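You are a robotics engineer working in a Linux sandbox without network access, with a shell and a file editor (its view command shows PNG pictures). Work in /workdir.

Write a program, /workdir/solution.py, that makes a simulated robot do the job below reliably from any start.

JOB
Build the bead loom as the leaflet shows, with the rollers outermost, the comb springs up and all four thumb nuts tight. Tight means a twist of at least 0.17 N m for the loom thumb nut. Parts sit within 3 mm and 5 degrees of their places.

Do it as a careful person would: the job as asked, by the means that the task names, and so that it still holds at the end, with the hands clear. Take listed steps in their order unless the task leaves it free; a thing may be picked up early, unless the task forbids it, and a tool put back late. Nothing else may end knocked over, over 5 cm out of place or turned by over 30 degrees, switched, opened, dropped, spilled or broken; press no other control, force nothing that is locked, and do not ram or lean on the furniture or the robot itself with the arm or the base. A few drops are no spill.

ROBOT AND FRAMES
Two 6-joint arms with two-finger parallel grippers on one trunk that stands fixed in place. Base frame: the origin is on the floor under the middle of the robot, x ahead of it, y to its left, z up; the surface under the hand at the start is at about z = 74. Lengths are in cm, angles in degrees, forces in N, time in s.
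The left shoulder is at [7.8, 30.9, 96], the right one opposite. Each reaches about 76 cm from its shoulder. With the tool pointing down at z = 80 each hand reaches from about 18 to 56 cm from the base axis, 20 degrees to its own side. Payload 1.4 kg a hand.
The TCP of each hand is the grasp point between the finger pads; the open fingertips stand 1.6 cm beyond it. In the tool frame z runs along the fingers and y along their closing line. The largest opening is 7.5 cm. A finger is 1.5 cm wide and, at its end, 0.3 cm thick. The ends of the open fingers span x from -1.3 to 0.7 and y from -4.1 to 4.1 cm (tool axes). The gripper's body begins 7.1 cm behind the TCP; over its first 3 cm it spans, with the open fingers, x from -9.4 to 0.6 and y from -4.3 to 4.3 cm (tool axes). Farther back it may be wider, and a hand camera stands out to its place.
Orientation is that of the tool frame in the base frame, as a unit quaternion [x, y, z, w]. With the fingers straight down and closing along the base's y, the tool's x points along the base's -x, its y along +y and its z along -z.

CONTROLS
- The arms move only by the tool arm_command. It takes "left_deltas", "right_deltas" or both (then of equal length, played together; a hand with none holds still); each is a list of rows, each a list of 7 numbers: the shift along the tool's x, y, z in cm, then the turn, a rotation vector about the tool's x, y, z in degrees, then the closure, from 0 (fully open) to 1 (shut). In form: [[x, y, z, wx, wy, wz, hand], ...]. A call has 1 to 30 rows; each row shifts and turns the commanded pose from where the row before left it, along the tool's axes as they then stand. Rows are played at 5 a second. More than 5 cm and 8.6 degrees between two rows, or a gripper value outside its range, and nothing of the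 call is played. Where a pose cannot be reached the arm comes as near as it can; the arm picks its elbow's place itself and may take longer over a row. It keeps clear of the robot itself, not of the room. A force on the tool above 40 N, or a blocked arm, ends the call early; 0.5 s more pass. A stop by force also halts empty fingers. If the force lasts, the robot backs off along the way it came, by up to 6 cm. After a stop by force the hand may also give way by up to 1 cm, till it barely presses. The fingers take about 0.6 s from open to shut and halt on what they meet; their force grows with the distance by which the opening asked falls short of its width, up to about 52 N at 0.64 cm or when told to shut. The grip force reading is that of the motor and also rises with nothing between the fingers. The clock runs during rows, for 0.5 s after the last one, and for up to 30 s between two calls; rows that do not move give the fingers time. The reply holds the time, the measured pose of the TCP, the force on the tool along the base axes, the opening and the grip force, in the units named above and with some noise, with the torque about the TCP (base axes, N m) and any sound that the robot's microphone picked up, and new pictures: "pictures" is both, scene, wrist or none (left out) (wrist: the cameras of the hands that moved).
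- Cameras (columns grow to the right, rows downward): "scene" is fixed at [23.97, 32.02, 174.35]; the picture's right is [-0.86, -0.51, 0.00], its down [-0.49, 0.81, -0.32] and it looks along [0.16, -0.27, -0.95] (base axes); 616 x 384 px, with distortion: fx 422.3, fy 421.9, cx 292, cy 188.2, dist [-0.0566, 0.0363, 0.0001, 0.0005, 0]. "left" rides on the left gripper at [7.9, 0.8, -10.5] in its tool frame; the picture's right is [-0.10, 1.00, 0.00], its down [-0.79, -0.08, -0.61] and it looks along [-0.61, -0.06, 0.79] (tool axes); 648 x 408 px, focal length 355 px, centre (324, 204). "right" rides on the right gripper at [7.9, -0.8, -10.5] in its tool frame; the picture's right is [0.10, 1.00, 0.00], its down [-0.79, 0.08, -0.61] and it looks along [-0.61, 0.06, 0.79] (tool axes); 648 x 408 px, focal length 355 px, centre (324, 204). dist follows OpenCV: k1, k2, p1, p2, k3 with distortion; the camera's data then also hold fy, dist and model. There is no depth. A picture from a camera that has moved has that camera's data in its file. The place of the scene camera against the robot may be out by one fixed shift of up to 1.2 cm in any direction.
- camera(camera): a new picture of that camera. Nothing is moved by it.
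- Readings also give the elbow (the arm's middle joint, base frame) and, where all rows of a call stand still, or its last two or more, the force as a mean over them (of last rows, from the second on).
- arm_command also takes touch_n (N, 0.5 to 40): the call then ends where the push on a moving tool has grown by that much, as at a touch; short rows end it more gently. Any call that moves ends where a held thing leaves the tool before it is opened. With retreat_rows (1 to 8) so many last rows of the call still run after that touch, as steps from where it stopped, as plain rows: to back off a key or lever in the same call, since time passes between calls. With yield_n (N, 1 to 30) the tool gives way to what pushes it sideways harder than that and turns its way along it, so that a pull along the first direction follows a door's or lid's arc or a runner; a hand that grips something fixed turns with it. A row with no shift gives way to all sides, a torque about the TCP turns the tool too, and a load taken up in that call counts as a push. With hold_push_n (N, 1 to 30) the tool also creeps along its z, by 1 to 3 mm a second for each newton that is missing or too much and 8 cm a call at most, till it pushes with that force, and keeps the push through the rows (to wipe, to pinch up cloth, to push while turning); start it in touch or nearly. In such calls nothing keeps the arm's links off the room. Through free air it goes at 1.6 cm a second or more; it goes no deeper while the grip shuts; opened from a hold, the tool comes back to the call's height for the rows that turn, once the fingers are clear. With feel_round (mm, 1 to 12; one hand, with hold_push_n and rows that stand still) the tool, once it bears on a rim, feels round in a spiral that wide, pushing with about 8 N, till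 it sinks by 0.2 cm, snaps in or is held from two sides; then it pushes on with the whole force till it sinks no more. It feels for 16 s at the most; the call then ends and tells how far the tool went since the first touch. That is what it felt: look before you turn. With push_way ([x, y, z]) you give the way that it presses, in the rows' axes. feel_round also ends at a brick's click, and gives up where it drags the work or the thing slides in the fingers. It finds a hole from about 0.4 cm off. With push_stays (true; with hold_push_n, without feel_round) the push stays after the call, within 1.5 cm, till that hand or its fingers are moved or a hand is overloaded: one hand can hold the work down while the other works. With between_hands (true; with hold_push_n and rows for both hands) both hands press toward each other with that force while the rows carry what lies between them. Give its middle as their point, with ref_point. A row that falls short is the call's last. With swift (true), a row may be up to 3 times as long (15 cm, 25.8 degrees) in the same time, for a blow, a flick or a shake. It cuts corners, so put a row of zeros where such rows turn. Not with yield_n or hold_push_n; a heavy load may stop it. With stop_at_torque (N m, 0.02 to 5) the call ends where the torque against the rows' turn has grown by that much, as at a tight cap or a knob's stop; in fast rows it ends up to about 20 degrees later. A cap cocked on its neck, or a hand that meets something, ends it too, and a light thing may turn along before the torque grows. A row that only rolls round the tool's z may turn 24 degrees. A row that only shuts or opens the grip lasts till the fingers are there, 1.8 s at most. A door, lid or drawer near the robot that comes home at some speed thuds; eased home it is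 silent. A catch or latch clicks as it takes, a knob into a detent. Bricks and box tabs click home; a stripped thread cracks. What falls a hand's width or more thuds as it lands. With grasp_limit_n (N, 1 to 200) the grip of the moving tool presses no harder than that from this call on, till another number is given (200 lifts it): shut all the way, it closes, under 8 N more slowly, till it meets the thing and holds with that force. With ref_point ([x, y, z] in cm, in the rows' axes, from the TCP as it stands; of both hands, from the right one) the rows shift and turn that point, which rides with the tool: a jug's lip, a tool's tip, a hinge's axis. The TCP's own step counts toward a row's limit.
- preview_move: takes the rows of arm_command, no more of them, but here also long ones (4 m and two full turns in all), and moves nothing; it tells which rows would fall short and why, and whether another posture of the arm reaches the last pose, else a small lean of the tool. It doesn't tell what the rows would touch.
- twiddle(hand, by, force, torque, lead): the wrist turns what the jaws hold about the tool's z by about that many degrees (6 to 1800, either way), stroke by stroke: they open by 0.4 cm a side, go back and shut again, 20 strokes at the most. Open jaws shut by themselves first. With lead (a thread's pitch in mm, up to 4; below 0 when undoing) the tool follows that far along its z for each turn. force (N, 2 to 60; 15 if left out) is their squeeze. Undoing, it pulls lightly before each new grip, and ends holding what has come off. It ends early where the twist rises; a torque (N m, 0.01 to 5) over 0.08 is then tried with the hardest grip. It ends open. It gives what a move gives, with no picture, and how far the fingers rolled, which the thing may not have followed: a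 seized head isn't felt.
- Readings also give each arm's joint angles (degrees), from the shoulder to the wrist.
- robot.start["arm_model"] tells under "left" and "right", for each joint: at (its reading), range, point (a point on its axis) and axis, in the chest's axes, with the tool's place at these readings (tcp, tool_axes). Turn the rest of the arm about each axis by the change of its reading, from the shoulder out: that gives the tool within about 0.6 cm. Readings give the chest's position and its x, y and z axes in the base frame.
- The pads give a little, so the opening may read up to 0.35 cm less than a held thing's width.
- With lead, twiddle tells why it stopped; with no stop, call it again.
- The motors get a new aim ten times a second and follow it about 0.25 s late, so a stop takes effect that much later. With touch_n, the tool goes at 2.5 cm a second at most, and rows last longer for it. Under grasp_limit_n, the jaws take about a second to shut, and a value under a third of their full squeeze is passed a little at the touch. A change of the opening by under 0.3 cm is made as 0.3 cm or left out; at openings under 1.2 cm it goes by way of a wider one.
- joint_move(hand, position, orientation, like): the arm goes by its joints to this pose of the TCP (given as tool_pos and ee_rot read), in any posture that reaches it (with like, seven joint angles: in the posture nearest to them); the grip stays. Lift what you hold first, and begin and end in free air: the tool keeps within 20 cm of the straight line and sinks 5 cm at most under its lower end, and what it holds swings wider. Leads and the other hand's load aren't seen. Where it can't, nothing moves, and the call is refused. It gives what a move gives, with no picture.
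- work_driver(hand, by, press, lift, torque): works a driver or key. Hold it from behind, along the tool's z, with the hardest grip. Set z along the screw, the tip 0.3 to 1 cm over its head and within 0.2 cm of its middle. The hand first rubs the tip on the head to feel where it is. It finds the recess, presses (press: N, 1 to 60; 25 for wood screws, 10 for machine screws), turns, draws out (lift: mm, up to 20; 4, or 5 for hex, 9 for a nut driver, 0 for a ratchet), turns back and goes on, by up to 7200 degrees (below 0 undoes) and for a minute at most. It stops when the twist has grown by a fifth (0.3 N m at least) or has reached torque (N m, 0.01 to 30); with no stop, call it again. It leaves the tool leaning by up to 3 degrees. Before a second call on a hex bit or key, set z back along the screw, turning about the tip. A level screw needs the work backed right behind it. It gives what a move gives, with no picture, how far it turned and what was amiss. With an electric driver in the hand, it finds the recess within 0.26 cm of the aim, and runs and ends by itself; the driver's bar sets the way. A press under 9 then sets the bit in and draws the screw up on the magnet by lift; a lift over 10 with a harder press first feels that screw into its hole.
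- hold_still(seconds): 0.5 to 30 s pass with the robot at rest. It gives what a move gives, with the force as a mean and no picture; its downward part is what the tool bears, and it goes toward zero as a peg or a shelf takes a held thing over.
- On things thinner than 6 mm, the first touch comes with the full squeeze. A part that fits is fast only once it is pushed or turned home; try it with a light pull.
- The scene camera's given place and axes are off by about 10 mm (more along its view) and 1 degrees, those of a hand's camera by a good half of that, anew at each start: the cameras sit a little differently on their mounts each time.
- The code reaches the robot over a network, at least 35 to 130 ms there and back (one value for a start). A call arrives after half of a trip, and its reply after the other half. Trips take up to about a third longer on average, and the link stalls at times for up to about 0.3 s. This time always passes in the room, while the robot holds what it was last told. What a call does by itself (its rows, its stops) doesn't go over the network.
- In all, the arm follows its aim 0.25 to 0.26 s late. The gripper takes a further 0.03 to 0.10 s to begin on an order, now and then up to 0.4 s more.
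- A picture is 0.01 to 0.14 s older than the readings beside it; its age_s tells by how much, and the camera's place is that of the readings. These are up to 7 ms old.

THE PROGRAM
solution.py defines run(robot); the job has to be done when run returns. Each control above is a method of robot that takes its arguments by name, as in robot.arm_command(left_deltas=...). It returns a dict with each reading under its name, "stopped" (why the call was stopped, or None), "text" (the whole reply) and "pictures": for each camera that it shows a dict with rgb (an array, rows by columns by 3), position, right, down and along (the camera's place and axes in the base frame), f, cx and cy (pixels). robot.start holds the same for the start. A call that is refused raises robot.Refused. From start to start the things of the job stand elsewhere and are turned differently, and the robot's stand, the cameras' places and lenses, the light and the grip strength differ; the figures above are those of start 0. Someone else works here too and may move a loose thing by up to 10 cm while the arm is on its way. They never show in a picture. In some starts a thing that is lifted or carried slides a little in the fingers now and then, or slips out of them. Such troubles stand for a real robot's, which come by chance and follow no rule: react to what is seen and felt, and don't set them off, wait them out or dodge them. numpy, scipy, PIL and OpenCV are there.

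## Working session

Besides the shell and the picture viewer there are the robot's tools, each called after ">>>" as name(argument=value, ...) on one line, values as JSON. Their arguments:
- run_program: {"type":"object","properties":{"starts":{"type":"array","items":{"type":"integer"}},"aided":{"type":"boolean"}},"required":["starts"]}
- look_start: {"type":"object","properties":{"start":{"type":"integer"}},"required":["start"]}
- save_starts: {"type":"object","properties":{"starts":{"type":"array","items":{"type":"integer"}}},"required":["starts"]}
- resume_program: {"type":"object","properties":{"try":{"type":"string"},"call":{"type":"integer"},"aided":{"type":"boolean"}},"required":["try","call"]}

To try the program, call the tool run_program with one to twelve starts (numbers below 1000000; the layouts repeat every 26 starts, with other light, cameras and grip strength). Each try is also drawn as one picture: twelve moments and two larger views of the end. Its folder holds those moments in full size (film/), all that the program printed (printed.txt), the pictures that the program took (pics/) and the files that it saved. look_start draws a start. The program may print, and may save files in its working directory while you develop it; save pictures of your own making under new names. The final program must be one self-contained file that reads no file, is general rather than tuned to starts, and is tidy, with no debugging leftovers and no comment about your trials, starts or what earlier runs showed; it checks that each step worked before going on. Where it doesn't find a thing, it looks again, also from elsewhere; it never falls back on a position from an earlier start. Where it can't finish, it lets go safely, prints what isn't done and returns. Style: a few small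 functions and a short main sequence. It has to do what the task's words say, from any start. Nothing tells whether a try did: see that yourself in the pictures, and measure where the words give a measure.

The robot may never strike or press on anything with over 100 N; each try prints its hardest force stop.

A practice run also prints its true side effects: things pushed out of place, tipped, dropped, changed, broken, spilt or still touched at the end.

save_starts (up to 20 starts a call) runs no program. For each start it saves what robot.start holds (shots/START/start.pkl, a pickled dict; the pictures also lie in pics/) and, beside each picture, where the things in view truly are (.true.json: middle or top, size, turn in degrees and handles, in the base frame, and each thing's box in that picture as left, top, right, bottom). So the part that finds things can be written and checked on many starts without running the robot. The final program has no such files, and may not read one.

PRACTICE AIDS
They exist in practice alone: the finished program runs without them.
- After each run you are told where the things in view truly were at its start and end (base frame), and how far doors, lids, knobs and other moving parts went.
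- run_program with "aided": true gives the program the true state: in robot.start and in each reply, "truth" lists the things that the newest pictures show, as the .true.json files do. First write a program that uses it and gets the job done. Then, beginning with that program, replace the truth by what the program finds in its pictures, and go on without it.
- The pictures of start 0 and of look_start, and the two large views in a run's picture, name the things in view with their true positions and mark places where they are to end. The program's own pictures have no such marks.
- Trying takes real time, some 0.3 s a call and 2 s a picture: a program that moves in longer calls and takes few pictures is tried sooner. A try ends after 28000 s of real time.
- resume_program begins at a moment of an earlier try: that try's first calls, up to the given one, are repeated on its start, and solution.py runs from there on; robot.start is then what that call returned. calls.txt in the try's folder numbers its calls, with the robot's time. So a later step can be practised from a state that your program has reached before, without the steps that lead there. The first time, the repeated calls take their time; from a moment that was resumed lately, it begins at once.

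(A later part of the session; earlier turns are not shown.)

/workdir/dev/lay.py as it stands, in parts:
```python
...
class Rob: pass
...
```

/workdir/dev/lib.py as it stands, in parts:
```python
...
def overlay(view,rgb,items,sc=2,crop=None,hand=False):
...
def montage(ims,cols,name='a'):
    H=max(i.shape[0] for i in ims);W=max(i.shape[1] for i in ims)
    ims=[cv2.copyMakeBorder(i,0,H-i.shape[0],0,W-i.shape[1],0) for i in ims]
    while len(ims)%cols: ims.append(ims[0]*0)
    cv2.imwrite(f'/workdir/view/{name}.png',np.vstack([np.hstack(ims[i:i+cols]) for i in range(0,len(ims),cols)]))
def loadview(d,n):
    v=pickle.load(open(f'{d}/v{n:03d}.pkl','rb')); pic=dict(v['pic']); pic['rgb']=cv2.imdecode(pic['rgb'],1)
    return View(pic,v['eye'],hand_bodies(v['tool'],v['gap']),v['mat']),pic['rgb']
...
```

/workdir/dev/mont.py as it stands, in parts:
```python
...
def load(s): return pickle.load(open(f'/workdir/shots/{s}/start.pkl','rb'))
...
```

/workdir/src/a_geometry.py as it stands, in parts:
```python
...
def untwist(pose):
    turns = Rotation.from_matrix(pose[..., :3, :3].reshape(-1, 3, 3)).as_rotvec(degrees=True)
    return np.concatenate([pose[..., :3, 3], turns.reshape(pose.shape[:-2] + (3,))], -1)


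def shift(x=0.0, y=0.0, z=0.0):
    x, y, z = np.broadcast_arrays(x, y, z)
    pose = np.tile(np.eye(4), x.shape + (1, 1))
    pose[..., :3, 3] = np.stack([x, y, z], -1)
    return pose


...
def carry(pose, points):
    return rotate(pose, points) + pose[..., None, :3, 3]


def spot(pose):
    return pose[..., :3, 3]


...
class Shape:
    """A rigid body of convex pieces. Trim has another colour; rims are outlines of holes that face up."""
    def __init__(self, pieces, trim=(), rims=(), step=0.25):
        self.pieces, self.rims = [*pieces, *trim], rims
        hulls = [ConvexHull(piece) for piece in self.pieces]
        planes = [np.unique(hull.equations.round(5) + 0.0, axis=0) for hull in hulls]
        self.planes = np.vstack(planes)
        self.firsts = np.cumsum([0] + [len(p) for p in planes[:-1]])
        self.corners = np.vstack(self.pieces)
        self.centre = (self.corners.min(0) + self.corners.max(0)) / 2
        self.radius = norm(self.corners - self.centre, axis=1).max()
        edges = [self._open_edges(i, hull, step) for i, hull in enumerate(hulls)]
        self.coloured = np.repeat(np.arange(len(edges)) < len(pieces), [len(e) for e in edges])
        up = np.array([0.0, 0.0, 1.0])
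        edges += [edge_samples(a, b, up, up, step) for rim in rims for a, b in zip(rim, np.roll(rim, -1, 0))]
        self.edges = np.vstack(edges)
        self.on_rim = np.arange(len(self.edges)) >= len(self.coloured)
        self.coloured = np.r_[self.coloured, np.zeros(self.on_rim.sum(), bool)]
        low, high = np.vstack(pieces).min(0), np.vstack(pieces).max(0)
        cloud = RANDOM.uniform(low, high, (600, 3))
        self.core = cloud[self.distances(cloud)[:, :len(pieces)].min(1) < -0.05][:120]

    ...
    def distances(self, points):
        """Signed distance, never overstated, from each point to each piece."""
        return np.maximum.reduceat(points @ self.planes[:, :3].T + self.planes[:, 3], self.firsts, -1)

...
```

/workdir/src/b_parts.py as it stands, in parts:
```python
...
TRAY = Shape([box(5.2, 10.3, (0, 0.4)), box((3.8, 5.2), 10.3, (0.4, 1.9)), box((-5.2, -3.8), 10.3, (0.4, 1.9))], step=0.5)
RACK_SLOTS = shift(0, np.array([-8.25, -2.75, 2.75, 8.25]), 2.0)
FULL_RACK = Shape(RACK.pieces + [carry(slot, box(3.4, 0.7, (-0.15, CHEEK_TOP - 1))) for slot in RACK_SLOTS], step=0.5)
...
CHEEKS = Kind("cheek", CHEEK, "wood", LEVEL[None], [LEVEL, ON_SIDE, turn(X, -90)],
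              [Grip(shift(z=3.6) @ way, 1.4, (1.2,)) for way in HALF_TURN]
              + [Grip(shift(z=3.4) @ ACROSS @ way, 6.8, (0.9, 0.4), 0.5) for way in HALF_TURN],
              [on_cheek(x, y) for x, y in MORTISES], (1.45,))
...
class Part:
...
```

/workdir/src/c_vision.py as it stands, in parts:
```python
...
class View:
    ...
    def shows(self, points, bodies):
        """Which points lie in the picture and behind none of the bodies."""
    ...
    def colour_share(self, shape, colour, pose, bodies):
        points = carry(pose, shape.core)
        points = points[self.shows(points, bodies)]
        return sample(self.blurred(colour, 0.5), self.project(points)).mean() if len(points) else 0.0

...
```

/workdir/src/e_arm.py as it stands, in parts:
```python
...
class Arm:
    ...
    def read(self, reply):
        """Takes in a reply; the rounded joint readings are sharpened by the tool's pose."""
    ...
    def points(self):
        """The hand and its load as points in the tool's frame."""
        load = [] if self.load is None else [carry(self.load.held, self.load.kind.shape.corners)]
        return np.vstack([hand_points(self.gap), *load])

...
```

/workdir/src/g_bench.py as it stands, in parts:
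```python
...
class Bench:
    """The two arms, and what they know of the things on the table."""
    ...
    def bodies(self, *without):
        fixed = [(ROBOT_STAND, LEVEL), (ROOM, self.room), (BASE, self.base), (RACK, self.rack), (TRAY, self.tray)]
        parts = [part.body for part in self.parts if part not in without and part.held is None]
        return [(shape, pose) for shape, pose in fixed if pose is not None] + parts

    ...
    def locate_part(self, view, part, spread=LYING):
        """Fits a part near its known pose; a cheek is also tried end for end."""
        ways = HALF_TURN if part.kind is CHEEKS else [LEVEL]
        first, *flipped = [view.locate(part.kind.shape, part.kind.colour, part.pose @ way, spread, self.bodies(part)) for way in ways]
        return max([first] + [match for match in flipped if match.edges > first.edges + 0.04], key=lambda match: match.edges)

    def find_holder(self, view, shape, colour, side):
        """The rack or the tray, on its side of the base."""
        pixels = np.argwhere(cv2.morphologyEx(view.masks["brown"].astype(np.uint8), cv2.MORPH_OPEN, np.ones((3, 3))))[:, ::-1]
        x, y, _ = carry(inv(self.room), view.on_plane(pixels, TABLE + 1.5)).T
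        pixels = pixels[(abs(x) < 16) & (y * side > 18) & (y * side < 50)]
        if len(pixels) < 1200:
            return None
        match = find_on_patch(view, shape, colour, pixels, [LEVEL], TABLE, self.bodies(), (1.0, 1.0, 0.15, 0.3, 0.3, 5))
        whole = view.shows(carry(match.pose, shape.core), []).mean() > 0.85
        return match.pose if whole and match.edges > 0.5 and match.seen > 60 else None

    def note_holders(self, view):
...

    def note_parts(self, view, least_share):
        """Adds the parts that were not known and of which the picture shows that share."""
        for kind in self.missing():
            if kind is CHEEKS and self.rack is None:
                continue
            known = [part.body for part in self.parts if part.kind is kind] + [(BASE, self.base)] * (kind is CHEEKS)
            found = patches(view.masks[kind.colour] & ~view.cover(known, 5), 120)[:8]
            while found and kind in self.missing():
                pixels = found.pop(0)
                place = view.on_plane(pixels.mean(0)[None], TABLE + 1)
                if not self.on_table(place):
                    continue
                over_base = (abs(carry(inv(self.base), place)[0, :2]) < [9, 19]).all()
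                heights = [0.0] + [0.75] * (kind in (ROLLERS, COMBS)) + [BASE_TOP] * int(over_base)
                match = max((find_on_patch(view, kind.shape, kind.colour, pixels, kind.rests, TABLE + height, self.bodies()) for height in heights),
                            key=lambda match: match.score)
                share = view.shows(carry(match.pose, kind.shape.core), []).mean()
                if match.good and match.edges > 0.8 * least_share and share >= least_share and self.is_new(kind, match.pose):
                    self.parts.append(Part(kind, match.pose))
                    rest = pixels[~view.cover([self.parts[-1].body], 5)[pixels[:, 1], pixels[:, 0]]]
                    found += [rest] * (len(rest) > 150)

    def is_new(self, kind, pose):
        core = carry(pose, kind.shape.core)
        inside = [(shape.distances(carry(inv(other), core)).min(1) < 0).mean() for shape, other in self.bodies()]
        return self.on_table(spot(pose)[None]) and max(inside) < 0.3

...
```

```bash
cd /workdir && cat dev/lib.py dev/lay.py dev/sv.py; time python3 dev/surv.py -v runs/010_start0 runs/010_start13
```

```text
import glob,pickle,sys,os,json,time
for _f in sorted(glob.glob('/workdir/src/*.py')): exec(compile(open(_f).read(),_f,'exec'))
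np.set_printoptions(precision=2,suppress=True,linewidth=200)
def campose(pic):
    T=np.eye(4); T[:3]=np.c_[pic['right'],pic['down'],pic['along'],pic['position']]; return T
def overlay(view,rgb,items,sc=2,crop=None,hand=False):
    im=cv2.resize(rgb[:,:,::-1].copy(),None,fx=sc,fy=sc,interpolation=cv2.INTER_CUBIC)
    def dots(px,col):
        for u,v in px:
            if abs(u)<3000 and abs(v)<3000: cv2.circle(im,(int(((u+.5)*sc-.5)*16),int(((v+.5)*sc-.5)*16)),12,col,-1,cv2.LINE_AA,4)
    for i,(sh,T) in enumerate(items):
        idx,o=view.visible_edges(sh,T,[b for j,b in enumerate(items) if j!=i]); px=view.project(carry(T,sh.edges[idx,:3])); dots(px[o],(0,255,255)); dots(px[~o],(255,255,0))
    if hand:
        for sh,T in view.hand: dots(view.project(carry(T,sh.edges[:,:3])),(255,0,255))
    im=im[::-1,::-1].copy()
    if crop is not None: im=im[crop[1]*sc:crop[3]*sc,crop[0]*sc:crop[2]*sc]
    return im
def montage(ims,cols,name='a'):
    H=max(i.shape[0] for i in ims);W=max(i.shape[1] for i in ims)
    ims=[cv2.copyMakeBorder(i,0,H-i.shape[0],0,W-i.shape[1],0) for i in ims]
    while len(ims)%cols: ims.append(ims[0]*0)
    cv2.imwrite(f'/workdir/view/{name}.png',np.vstack([np.hstack(ims[i:i+cols]) for i in range(0,len(ims),cols)]))
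def loadview(d,n):
    v=pickle.load(open(f'{d}/v{n:03d}.pkl','rb')); pic=dict(v['pic']); pic['rgb']=cv2.imdecode(pic['rgb'],1)
    return View(pic,v['eye'],hand_bodies(v['tool'],v['gap']),v['mat']),pic['rgb']
def shown(d,n,sc=2,crop=None,plain=False,hand=False):
    view,rgb=loadview(d,n); M=pickle.load(open(d+'/matches.pkl','rb'))
    items=[(globals().get(m[1],BASE),m[3]) for m in M if m[0]==n]
    return overlay(view,rgb,[] if plain else items[-4:],sc,crop,hand)
def layout(st):
    seen={}
    for c in ('scene','left','right'):
        for t in json.load(open(f'/workdir/shots/{st}/pics/000_{c}.true.json'))['things']: seen[(t['name'],tuple(t['centre']))]=t
    return from_truth(seen.values())
def from_truth(T):
    parts=[];B=None
    for t in T:
        n=t['name'];P=shift(*t['centre'])@turn(Z,t['yaw'])
        if n=='loom base': B=P@turn(Z,90)@shift(z=-1.1)
        if n=='loom cheek': parts.append(Part(CHEEKS,P@shift(z=-2.55)))
        if n=='saddle cap': parts.append(Part(CAPS,P@shift(z=-.1)))
        if n=='warp roller': parts.append(Part(ROLLERS,P@turn(X,90)))
        if n=='comb bar': parts.append(Part(COMBS,P@turn(Z,90)@shift(z=-.55)))
        if n=='loom thumb nut': parts.append(Part(NUTS,P))
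    return B,parts
class Rob: pass
def arms(st=0):
    r=Rob(); r.start=pickle.load(open(f'/workdir/shots/{st}/start.pkl','rb')); return [Arm(r,n) for n in ('left','right')]
# sv.py run sc cols crop|- n[p]...
exec(open('/workdir/dev/lib.py').read())
d=glob.glob('/workdir/runs/'+sys.argv[1]+'*')[0]; sc=int(sys.argv[2]); crop=None if sys.argv[4]=='-' else list(map(int,sys.argv[4].split(',')))
montage([shown(d,int(a.strip('ph')),sc,crop,'p' in a,'h' in a) for a in sys.argv[5:]],int(sys.argv[3]))
  view 25
      blue 3166 n136 e0.96 c1.00 [  -5.19  -29.34    1.9   125.68   -0.22 -128.62] share 1.00
      blue 3166 n136 e0.96 c1.00 [  -5.31  -29.39    2.12  124.43    0.02 -129.64] share 1.00
      blue 3049 n137 e0.96 c1.00 [  -5.15  -23.94    1.86  125.55    0.17 -128.4 ] share 1.00
      blue 3049 n136 e0.96 c1.00 [  -5.29  -24.04    2.1   124.04    0.63 -129.44] share 1.00
      red 1899 n97 e0.65 c0.85 [  -9.23  -39.01    0.46    1.04   -0.11 -177.75] share 0.52
      red 1899 n94 e0.71 c0.84 [  -9.66  -38.87    1.18    0.69   -0.89 -177.76] share 0.49
      red 1717 n163 e0.79 c0.46 [ -5.05 -34.15   1.04  -0.56  -1.99 179.89] share 1.00
      red 1717 n163 e0.70 c0.55 [ -5.96 -34.13   2.09  -1.25   0.01 179.87] share 1.00
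      black 589 n94 e0.98 c0.97 [13.97 15.19  0.44 -0.37  1.65 90.91] share 1.00
      black 579 n93 e0.97 c0.95 [ 16.15 -26.9    0.21  -0.24   0.96 -10.51] share 1.00
      black 418 n45 e0.98 c0.96 [ 13.15  -6.3    0.51  -0.68  -0.64 -75.17] share 0.51
      black 377 n38 e1.00 c0.91 [ 13.56 -39.5    0.5   -0.23   0.62  47.36] share 0.45
      yellow 429 n56 e0.75 c0.93 [   5.79  -43.7     0.4    -0.33    0.52 -162.89] share 1.00
      yellow 310 n56 e0.77 c0.89 [  9.54 -36.95   0.59  -0.14   0.06  47.92] share 1.00
      yellow 234 n56 e0.89 c0.87 [  11.54  -19.94    0.41   -0.31    0.04 -167.76] share 1.00
      brown 15788 n151 e0.75 c0.62 [ -5.56 -32.29   0.64  -1.07   0.18 179.89] share 0.95
  view 26
      black 2215 n94 e0.98 c0.99 [ 13.87 -39.44   0.22  -0.23   0.33  47.96] share 1.00
      black 1324 n94 e1.00 c0.97 [ 13.43  -5.75   0.13  -0.15   0.46 105.61] share 1.00
  view 27
      any wood 1827 n164 e0.79 c0.97 [  8.19  30.45  -0.02  -0.13   0.12 -69.26] share 0.91
  view 28
  view 29
  view 30
  view 31
      red 1540 n57 e0.82 c0.60 [ -4.8  -34.07   0.43  -0.02   0.27 179.43] share 1.00
      red 1540 n62 e0.77 c0.87 [  -5.66  -34.81    1.44   -0.23 -125.71 -128.82] share 1.00
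      red 1500 n78 e0.88 c0.82 [ -4.51 -39.38   0.71  -0.28   0.01  -0.02] share 1.00
      red 1500 n102 e0.82 c0.67 [ -5.94 -39.63   1.35  -0.31   0.47 179.79] share 1.00
      yellow 920 n43 e0.91 c1.00 [-13.09 -44.98   0.3    0.35   0.29  91.33] share 0.81
runs/010_start0 views 7 missing ['comb bar', 'thumb nut'] tray True 12s
    thumb nut [  9.54 -36.95   0.59] err [ 3.74  6.45 -0.11] 4
    comb bar [ -5.66 -34.81   1.44] err [-0.66 -0.81  0.09] 89
  view 24
      blue 4293 n139 e0.94 c1.00 [-12.92 -22.77   1.52  68.85  66.56 -72.14] share 1.00
      blue 4293 n139 e0.91 c1.00 [-12.97 -22.86   1.7   68.46  65.84 -72.76] share 1.00
      red 1429 n111 e0.54 c0.71 [  -7.36  -42.92    0.42    0.82   -1.6  -105.86] share 0.62
      red 1429 n43 e0.44 c0.91 [ -10.09  -43.75    0.92   31.8  -108.35 -108.08] share 0.19
      red 1155 n164 e0.87 c0.58 [  2.15 -44.68   0.49   0.78  -1.38 141.62] share 1.00
      red 1155 n164 e0.85 c0.58 [  1.7  -44.5    0.99   2.01  -2.37 141.98] share 1.00
      black 587 n94 e0.97 c0.93 [ 14.3  -15.18   0.23  -0.23   1.28  94.85] share 1.00
      yellow 392 n56 e0.88 c0.93 [  10.17  -43.06    0.31   -0.34   -0.01 -140.76] share 1.00
      yellow 383 n56 e0.70 c0.92 [  5.19 -33.26   0.6    0.24   0.04  78.58] share 1.00
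      yellow 241 n56 e0.86 c0.88 [  10.3   -22.19    0.47   -0.09   -0.21 -167.2 ] share 1.00
      yellow 170 n56 e0.80 c0.85 [  19.58  -26.96    0.47   -0.8    -0.15 -171.8 ] share 1.00
      brown 27419 n158 e0.57 c0.90 [ -5.45 -32.21   0.49  -0.58  -0.13 179.77] share 0.94
  view 25
      blue 2388 n137 e0.86 c1.00 [ 15.58 -36.16   1.06  -6.46  91.76   6.29] share 1.00
      blue 2388 n135 e0.86 c1.00 [ 15.22 -36.1    1.5   -6.43  93.23   6.08] share 1.00
      black 863 n93 e0.94 c0.96 [13.1   5.37  0.26 -0.08  0.38 87.59] share 1.00
      black 716 n94 e0.94 c0.97 [13.9  14.48  0.38 -0.33  1.11 91.22] share 1.00
      black 175 n25 e1.00 c0.88 [13.55 -4.48  0.06 -1.29  0.36 87.84] share 0.13
  view 26
      black 1505 n93 e1.00 c0.96 [13.63 -4.82  0.15 -0.37  0.37 89.56] share 1.00
      any wood 2253 n89 e0.83 c0.92 [   2.26   29.2    -0.02   -0.11   -0.01 -124.02] share 0.59
  view 27
      any wood 6761 n191 e0.52 c0.99 [ 3.38 30.08  0.11  0.22  0.05 55.99] share 0.98
  view 28
      any wood 9856 n139 e0.42 c0.96 [ 2.67 29.35 -0.09  0.01 -0.05 57.45] share 0.68
  view 29
      any wood 4623 n66 e0.24 c0.76 [  8.02  28.56  -0.01  -0.01   0.02 -18.62] share 0.30
  view 30
      red 1834 n149 e0.85 c0.63 [  -8.08  -44.89    0.41    1.06   -0.94 -105.23] share 1.00
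      red 1834 n149 e0.83 c0.63 [  -8.14  -44.92    0.53    0.54   -1.54 -105.5 ] share 1.00
      red 941 n56 e0.79 c0.77 [  1.89 -44.46   0.58  -0.59  -0.98 141.77] share 0.76
      red 941 n73 e0.79 c0.76 [  1.64 -44.58   0.93  -0.16  -1.9  142.63] share 0.76
runs/010_start13 views 7 missing ['cheek', 'comb bar'] tray True 14s
    thumb nut [ 10.17 -43.06   0.31] err [ 4.97 -9.96 -0.39] 1
real	0m26.143s
user	0m25.557s
sys	0m1.403s
```

```bash
cd /workdir && python3 - <<'E'
exec(open('/workdir/dev/lib.py').read())
ims=[]
for d,n in (('runs/010_start0',25),('runs/010_start0',31),('runs/010_start13',24),('runs/010_start13',30),('runs/010_start13',26),('runs/010_start13',27)):
    v,rgb=loadview(d,n); ims.append(rgb[::-1,::-1,::-1].copy())
montage(ims,2)
E
```

```text
(no output)
```

View /workdir/view/a.png

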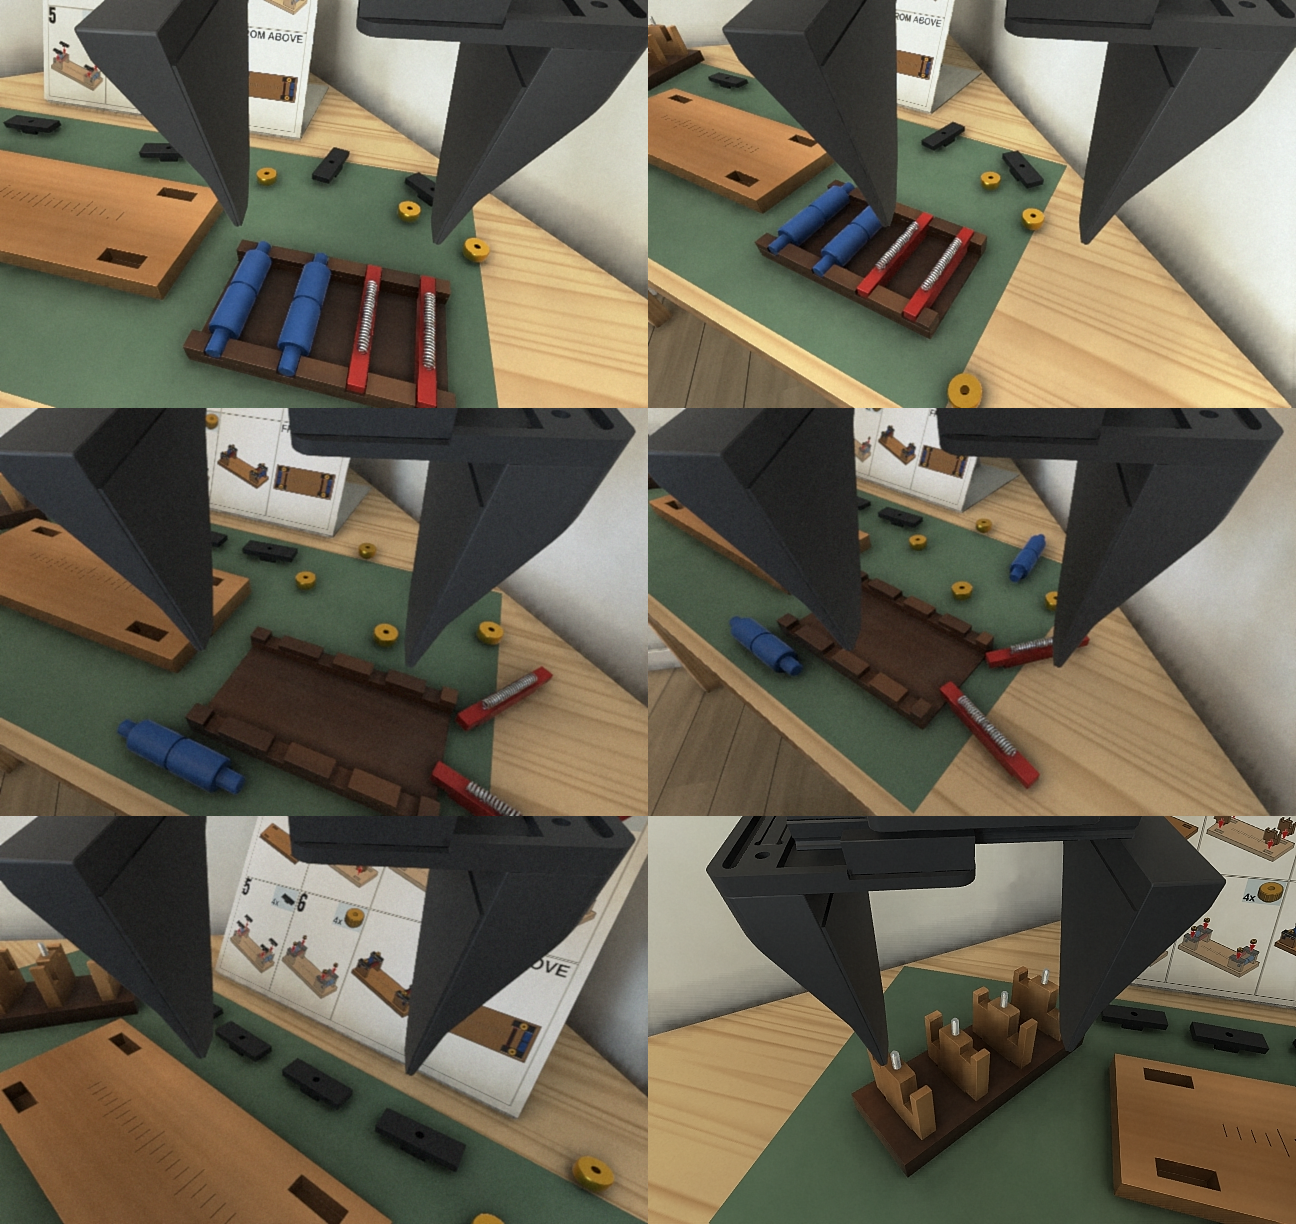

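```bash
cd /workdir && python3 - <<'E'
import re
p='src/a_geometry.py'; s=open(p).read()
s=s.replace("""        self.pieces, self.rims = [*pieces, *trim], rims
""","""        self.pieces, self.rims, self.trim = [*pieces, *trim], rims, [Shape([piece], step=5) for piece in trim]
""")
open(p,'w').write(s)
p='src/c_vision.py'; s=open(p).read()
s=s.replace("""        points = points[self.shows(points, bodies)]
        return sample""","""        points = points[self.shows(points, [*bodies, *((trim, pose) for trim in shape.trim)])]
        return sample""")
open(p,'w').write(s)
E
cat > /tmp/t.py <<'E'
exec(open('/workdir/dev/lib.py').read()); exec(open('/workdir/dev/lay.py').read())
d='runs/010_start13'; S=pickle.load(open(sorted(glob.glob(d+'/state*.pkl'))[0],'rb'))
r=Rob(); r.start=pickle.load(open('/workdir/shots/0/start.pkl','rb')); b=Bench(r); b.base=b.room=S['fixed']['base']
view,rgb=loadview(d,27)
rack=b.find_holder(view, FULL_RACK, "any wood", 1); print(untwist(rack))
cheeks = [Part(CHEEKS, rack @ slot) for slot in RACK_SLOTS]
b.rack=rack; b.parts=cheeks
ims=[overlay(view,rgb,[(FULL_RACK,rack)],2,(150,100,500,380))]
for cheek in cheeks*2:
    m=b.locate_part(view, cheek, (0.25, 0.25, 0.1, 0.3, 0.3, 1.5)); print(m.seen,m.edges,m.colour,untwist(inv(rack)@m.pose)); cheek.pose=m.pose
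ims.append(overlay(view,rgb,[c.body for c in cheeks],2,(150,100,500,380)))
montage(ims,2)
E
python3 /tmp/t.py
```

```text
[  45.72   44.4    74.12   -0.06    0.25 -121.22]
85 0.9764705882352941 0.99985474 [ 0.8  -8.58  1.86 -0.02  0.13  0.13]
114 0.9912280701754386 0.9994777 [   0.81   -3.01    1.87   -0.19   -0.   -179.62]
119 0.957983193277311 0.99453604 [0.82 2.57 1.85 0.05 0.02 0.35]
65 0.6923076923076923 0.9999503 [ 0.81  8.11  1.84  0.02 -0.01  0.13]
84 0.9761904761904762 0.9998751 [ 0.79 -8.58  1.84 -0.03  0.17  0.15]
114 0.9912280701754386 0.9996052 [   0.81   -3.02    1.86   -0.28   -0.02 -179.6 ]
118 0.9661016949152542 0.9948206 [0.82 2.57 1.84 0.07 0.02 0.39]
65 0.6923076923076923 0.9999507 [ 0.82  8.11  1.83  0.03 -0.    0.18]
```

View /workdir/view/a.png

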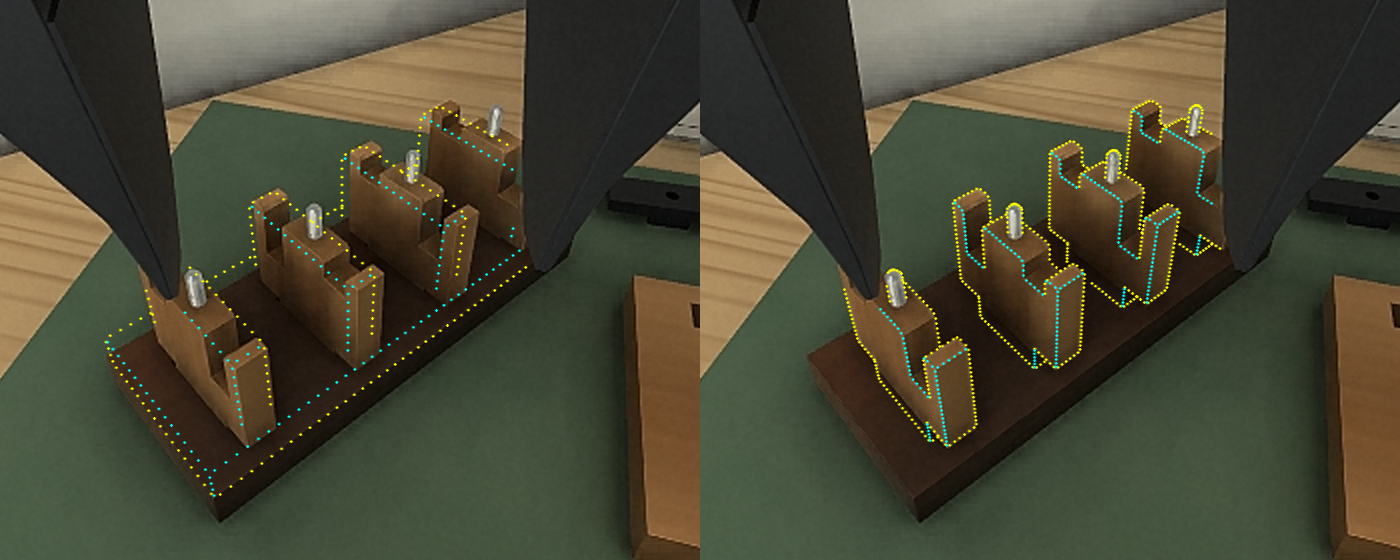

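```bash
cd /workdir && python3 - <<'E'
p='src/g_bench.py'; s=open(p).read()
old=s[s.index("            cheeks = [Part(CHEEKS, rack @ slot) for slot in RACK_SLOTS]"):s.index("    def note_parts(self")]
new='''            cheeks = [Part(CHEEKS, rack @ slot) for slot in RACK_SLOTS]
            self.rack, self.parts = rack, self.parts + cheeks
            for _ in range(2):
                matches = [self.locate_part(view, cheek, (0.4, 0.4, 0.15, 0.3, 0.3, 2)) for cheek in cheeks]
                for cheek, match in zip(cheeks, matches):
                    cheek.pose = match.pose
                self.rack = shift(*np.mean([spot(cheek.pose) for cheek in cheeks] - spot(self.rack @ RACK_SLOTS), 0)) @ self.rack
            if not all(match.good for match in matches) or np.mean([match.edges for match in matches]) < 0.8:
                self.rack, self.parts = None, self.parts[:-4]

'''
s=s.replace(old,new); open(p,'w').write(s)
E
time python3 dev/surv.py runs/010_start*
```

```text
runs/010_start0 views 7 missing ['comb bar', 'thumb nut'] tray True 11s
    thumb nut [  9.5  -36.94   0.61] err [ 3.7   6.46 -0.09] 3
runs/010_start13 views 7 missing ['cheek'] tray True 10s
    thumb nut [ 10.08 -43.03   0.38] err [ 4.88 -9.93 -0.32] 3
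runs/010_start19 views 11 missing [] tray True 17s
    cap [14.06 15.3   0.43] err [-0.94 -0.7  -0.17] 2
    thumb nut [ 11.84 -41.57   0.39] err [ 8.34  2.13 -0.31] 3
    roller [-14.74 -26.35   1.41] err [-1.04 -0.45  0.21] 3
runs/010_start3 views 7 missing [] tray True 13s
    thumb nut [-12.11 -16.17   0.26] err [-25.91  10.03  -0.44] 2
real	0m51.781s
user	0m50.913s
sys	0m2.459s
```

```bash
cd /workdir && python3 dev/surv.py -v runs/010_start0 | grep -E "view|red"; cat > /tmp/t.py <<'E'
exec(open('/workdir/dev/lib.py').read()); exec(open('/workdir/dev/lay.py').read())
d='runs/010_start13'; S=pickle.load(open(sorted(glob.glob(d+'/state*.pkl'))[0],'rb'))
r=Rob(); r.start=pickle.load(open('/workdir/shots/0/start.pkl','rb')); b=Bench(r); b.base=b.room=S['fixed']['base']
view,rgb=loadview(d,27)
_l=Bench.locate_part
def lp(s,*a):
    m=_l(s,*a); print(m.seen,m.edges,m.colour,untwist(inv(s.rack)@m.pose)); return m
Bench.locate_part=lp
for i in range(3):
    b.rack=None; b.parts=[]
    rack=b.find_holder(view, FULL_RACK, "any wood", 1); print(rack is not None and untwist(rack))
    b.note_holders(view); print(b.rack is not None)
E
python3 /tmp/t.py
```

```text
  view 25
      red 1899 n114 e0.67 c0.75 [  -8.17  -38.95    0.6     0.73   -0.07 -178.13] share 0.61
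      red 1899 n94 e0.71 c0.73 [  -9.64  -38.88    1.13    0.66   -1.02 -177.78] share 0.47
      red 1717 n163 e0.79 c1.00 [ -5.01 -34.15   0.98   1.34  -0.57  -0.09] share 1.00
      red 1717 n163 e0.77 c1.00 [ -5.15 -34.15   1.2    1.08   0.24  -0.09] share 1.00
  view 26
  view 27
  view 28
  view 29
  view 30
  view 31
      red 1500 n77 e0.95 c1.00 [  -4.69  -38.44    0.54    0.15   -0.75 -179.72] share 1.00
      red 1500 n89 e0.96 c0.99 [  -5.02  -38.63    1.     -1.29   -1.08 -179.22] share 1.00
runs/010_start0 views 7 missing ['comb bar', 'thumb nut'] tray True 11s
[  45.72   44.4    74.12   -0.06    0.25 -121.22]
85 0.9764705882352941 0.9999308 [-0.06 -8.22  1.9  -0.06  0.07  0.12]
114 0.9912280701754386 0.9998281 [  -0.06   -2.71    1.91   -0.1    -0.1  -179.87]
119 0.9495798319327731 0.99686575 [-0.07  2.84  1.88  0.01 -0.01  0.07]
64 0.71875 0.9990677 [ 0.03  8.23  1.96  0.02  0.01 -0.14]
85 0.9764705882352941 0.99990946 [-0.08 -8.24  1.92 -0.09  0.13  0.21]
132 0.9924242424242424 0.99991983 [  -0.     -2.76    2.     -0.08   -0.27 -179.92]
119 0.957983193277311 0.99603933 [-0.08  2.87  1.9   0.01 -0.    0.29]
70 0.7285714285714285 0.9991887 [0.04 8.23 2.02 0.04 0.01 0.03]
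True
[  44.87   43.76   74.19   -0.06    0.18 -121.41]
85 0.9764705882352941 0.9999391 [-0.07 -8.28  1.89 -0.03  0.06 -0.06]
114 0.9912280701754386 0.999873 [ -0.05  -2.76   1.91   0.1    0.07 179.97]
119 0.9495798319327731 0.99695814 [-0.06  2.8   1.88  0.02 -0.01 -0.06]
64 0.71875 0.99914443 [ 0.04  8.2   1.96  0.01  0.01 -0.21]
85 0.9764705882352941 0.99992514 [-0.09 -8.24  1.91 -0.05  0.11  0.05]
132 0.9924242424242424 0.9999116 [ -0.01  -2.76   2.     0.1    0.2  179.93]
119 0.957983193277311 0.99647164 [-0.07  2.86  1.91  0.03 -0.    0.13]
70 0.7428571428571429 0.99924934 [ 0.05  8.24  2.03  0.03  0.02 -0.1 ]
True
[  44.87   43.76   74.18   -0.05    0.18 -121.42]
85 0.9764705882352941 0.99990267 [-0.06 -8.22  1.9  -0.06  0.07  0.14]
114 0.9912280701754386 0.99976164 [  -0.06   -2.7     1.91   -0.09   -0.09 -179.83]
119 0.9411764705882353 0.99680007 [-0.07  2.85  1.89  0.01 -0.02  0.11]
64 0.703125 0.9990804 [ 0.03  8.23  1.96  0.02  0.01 -0.09]
103 0.970873786407767 0.9999483 [-0.   -8.28  1.99 -0.2   0.    0.11]
132 0.9924242424242424 0.9999284 [  -0.     -2.76    2.01   -0.05   -0.27 -179.88]
119 0.9495798319327731 0.99603933 [-0.08  2.87  1.91  0.01 -0.02  0.31]
71 0.7464788732394366 0.99924916 [0.04 8.23 2.02 0.04 0.   0.06]
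True
```

```bash
cd /workdir && python3 - <<'E'
p='src/g_bench.py'; s=open(p).read()
s=s.replace("""        inside = [(shape.distances(carry(inv(other), core)).min(1) < 0).mean() for shape, other in self.bodies()]
""","""        inside = [(shape.distances(carry(inv(other), core)).min(1) < 0).mean() for shape, other in self.bodies() if shape is not TRAY]
""")
s=s.replace("""        return match.pose if whole and match.edges > 0.5 and match.seen > 60 else None""","""        return match.pose if whole and match.edges > (0.5 if shape is TRAY else 0.3) and match.seen > 60 else None""")
open(p,'w').write(s)
E
time python3 dev/surv.py runs/010_start*; cat dev/m2.py dev/m5.py dev/mock.py dev/simset.py
```

```text
runs/010_start0 views 7 missing ['thumb nut'] tray True 11s
    thumb nut [  9.5  -36.94   0.61] err [ 3.7   6.46 -0.09] 3
runs/010_start13 views 7 missing [] tray True 8s
    thumb nut [ 10.11 -43.04   0.36] err [ 4.91 -9.94 -0.34] 2
runs/010_start19 views 11 missing [] tray True 14s
    cap [14.08 15.33  0.42] err [-0.92 -0.67 -0.18] 2
    thumb nut [ 11.78 -41.53   0.47] err [ 8.28  2.17 -0.23] 3
    cheek [-1.26 30.03  1.99] err [-0.06 -0.07  0.04] 179
    roller [-14.68 -26.12   1.15] err [-0.98 -0.22 -0.05] 3
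runs/010_start3 views 7 missing [] tray True 11s
    thumb nut [-12.07 -16.15   0.24] err [-25.87  10.05  -0.46] 3
def rep(arm,tag,goal=None):
    r=arm.reply; log('  ',tag,'F',np.array(r[arm.name+'_contact_force']),'gap',arm.gap,'lag',arm.command-arm.motors,
      *(() if goal is None else ('off',spot(arm.tool@arm.load.held@FOOT)-spot(goal@FOOT),untwist(arm.tool@arm.load.held@inv(goal))[3:])))
FOOT=shift(z=-1.45)
def put(b,t):
    arm,part,kind=t.arm,t.part,t.part.kind
    seat=inv(b.base)@t.put@inv(t.hold_in_part)
    def sight():
        v=arm.look(); locate_load(arm,v); goal=locate_loom(b,v,part.body)@seat; rep(arm,'look',goal); return goal
    height=lambda: (arm.tool@part.held)[Z,3]-goal[Z,3]
    arm.travel(shift(z=kind.depth+2)@b.base@seat@inv(part.held),b.bodies())
    goal=sight()
    for attempt,off in enumerate([(0,0),(0,0),(0,.1),(0,-.1),(.1,0),(-.1,0)]):
        arm.glide(shift(z=kind.depth+.6)@goal@inv(part.held),0.4); goal=sight()
        foot=spot(part.held@FOOT)
        arm.settle(shift(z=kind.depth)@goal@shift(*off)@inv(part.held),foot,0.04,above=0.35); rep(arm,'settled',goal)
        arm.sink(height()-kind.depth+0.3); rep(arm,'sunk',goal)
        force=2
        for i in range(20):
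            h=height(); now=arm.tool@part.held@FOOT; aim=goal@FOOT; aim[:3,3]=spot(now)-[0,0,.25]
            arm.press(aim@inv(FOOT)@inv(part.held),force,foot); rep(arm,'press %d'%force,goal)
            if height()>h-0.08: force+=4
            if force>(12 if height()>kind.depth-.25 else 22): break
        goal=sight()
        if height()<0.3: break
    else: raise Trouble('not in')
    arm.relax(); arm.set_gap(t.width+1.5); arm.load=part.held=None; part.seat=t.seat; part.pose=b.base@kind.seats[t.seat]
    arm.glide(raised(arm.tool,4)); v=arm.look(); L=locate_loom(b,v)
    m=v.locate(kind.shape,kind.colour,L@seat,(.2,.2,.5,2,2,2),b.bodies(part))
def main(robot):
    b=restore(robot,STATE)
    for i in range(4):
        t=plan_next(b,CHEEKS); log('plan',t.arm.name,t.seat,t.cost,t.width,fmt(t.pick),fmt(t.put)); t.hold_in_part=inv(t.part.pose)@t.pick
        take(b,t); rep(t.arm,'taken'); checkpoint(b); put(b,t); checkpoint(b)
def main(robot):
    b=Bench(robot); rng=np.random.default_rng(1); out=[]
    for a in b.arms: a.resync()
    def both(cmds):
        rows={}
        for a,cs in zip(b.arms,cmds):
            path=np.vstack([a.command,cs]); st=untwist(inv(forward(path[:-1]))@forward(path[1:])); rows[a.name+'_deltas']=[[*map(float,s),0.] for s in st]; a.command=path[-1]
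        r=robot.arm_command(**rows)
        for a in b.arms: a.read(r)
    for pi,(r,pitch,yaw) in enumerate([(38,0,50),(50,25,0),(58,48,-20)]):
        for a in b.arms:
            h=-12*a.side; a.travel(shift(6+r*np.cos(np.radians(h)),30*a.side+r*np.sin(np.radians(h)),86)@pointing(h+yaw*a.side,pitch),[])
        both([[a.command]*3 for a in b.arms])
        for i in range(56):
            mask=np.array([[1,0,0,1,1,1],[1,0,1,0,1,1],[1,0,0,1,1,1],[0,1,0,0,0,0]][i%4]); cm=[];rec=[]
            for a in b.arms:
                if i==0: a.home=a.motors.copy()
                amp=mask*rng.uniform([.5,1.8,1.3,1.2,1.2,1.0],[1.8,4.2,3,3.6,3.6,3])*np.where(rng.normal(0,.6,6)+a.home-a.motors>0,1,-1)
                c=a.motors-DROOP; cm.append([c+amp,c]); rec.append((pi,a.name,amp,a.motors.copy()))
            both(cm); out+=[r+(a.motors.copy(),) for r,a in zip(rec,b.arms)]
    pickle.dump(out,open('pulse.pkl','wb'))
import sys,pickle,os,runpy; sys.path.insert(0,'/workdir/dev')
from kin import *
class M:
    class Refused(Exception): pass
    def __init__(s,st):
        s.start=pickle.load(open(f'/workdir/shots/{st}/start.pkl','rb')); s.d=dict(s.start); s.d.setdefault('pictures',{c:s.start.get(c) for c in ('left','right','scene')})
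        s.T={k:(np.array(s.d[k+'_tool_pos']),Rot.from_quat(s.d[k+'_ee_rot']).as_matrix()) for k in SH}
    def out(s):
        for k,(p,R) in s.T.items():
            s.d[k+'_tool_pos']=p;s.d[k+'_ee_rot']=Rot.from_matrix(R).as_quat(); q=ik(k,p,R); g=1 if k=='left' else -1
            s.d[k+'_joint angles']=[-g*q[0],q[1],0,q[2],q[3],90+g*q[4],g*q[5]]
        return dict(s.d)
    def joint_move(s,hand,position,orientation,**k): s.T[hand]=(np.array(position),Rot.from_quat(orientation).as_matrix()); return s.out()
    def arm_command(s,**k):
        for h in SH:
            for r in k.get(h+'_deltas',[]):
                p,R=s.T[h]; s.T[h]=(p+R@r[:3],R@Rot.from_rotvec(r[3:6],degrees=True).as_matrix())
        return s.out()
    def camera(s,camera): return s.out()
    def hold_still(s,seconds): return s.out()
os.makedirs('/tmp/mock',exist_ok=True); os.chdir('/tmp/mock')
runpy.run_path('/workdir/solution.py')['run'](M(int(sys.argv[1]))); print(open('log.txt').read())
exec(open('/workdir/dev/lib.py').read()); exec(open('/workdir/dev/lay.py').read())
rng=np.random.default_rng(0); A=arms()[0]
class Sim(Arm):
    def __init__(s): vars(s).update(vars(A)); s.kicks=np.array([KICK,KICK])
    @property
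    def angles(s): return s.q+s.noise
    def play(s,cs,**k):
        amp=cs[0]+DROOP-s.q; side=(amp>0).astype(int); th=s.th[side,np.arange(6)]
        s.q=s.q+np.sign(amp)*np.maximum(abs(amp)-th+rng.normal(0,1,6)*KICK_SCATTER/KICK_GAIN*.8,0)*KICK_GAIN; s.noise=rng.normal(0,.012,6)
for r,pitch,yaw in [(36,0,60),(46,10,0),(52,28,-50),(58,48,0)]:
  for within in (.05,.15):
    N=[];T=[]
    for it in range(120):
        s=Sim(); s.th=KICK*(1+rng.normal(0,1,(2,6))*[.1,.1,.15,.12,.08,.08]); goal=shift(6+r,30,80)@pointing(yaw,pitch); s.noise=0
        s.q=s.angles_for(goal)+rng.normal(0,1,6)*[.12,.4,.4,.4,.3,.3]; N.append(s.settle(goal,(0,0,5),within,0.0,20))
    print(r,pitch,within,'mean %.1f'%np.mean(N),np.percentile(N,[50,90,98]))
real	0m44.783s
user	0m44.064s
sys	0m2.261s
```

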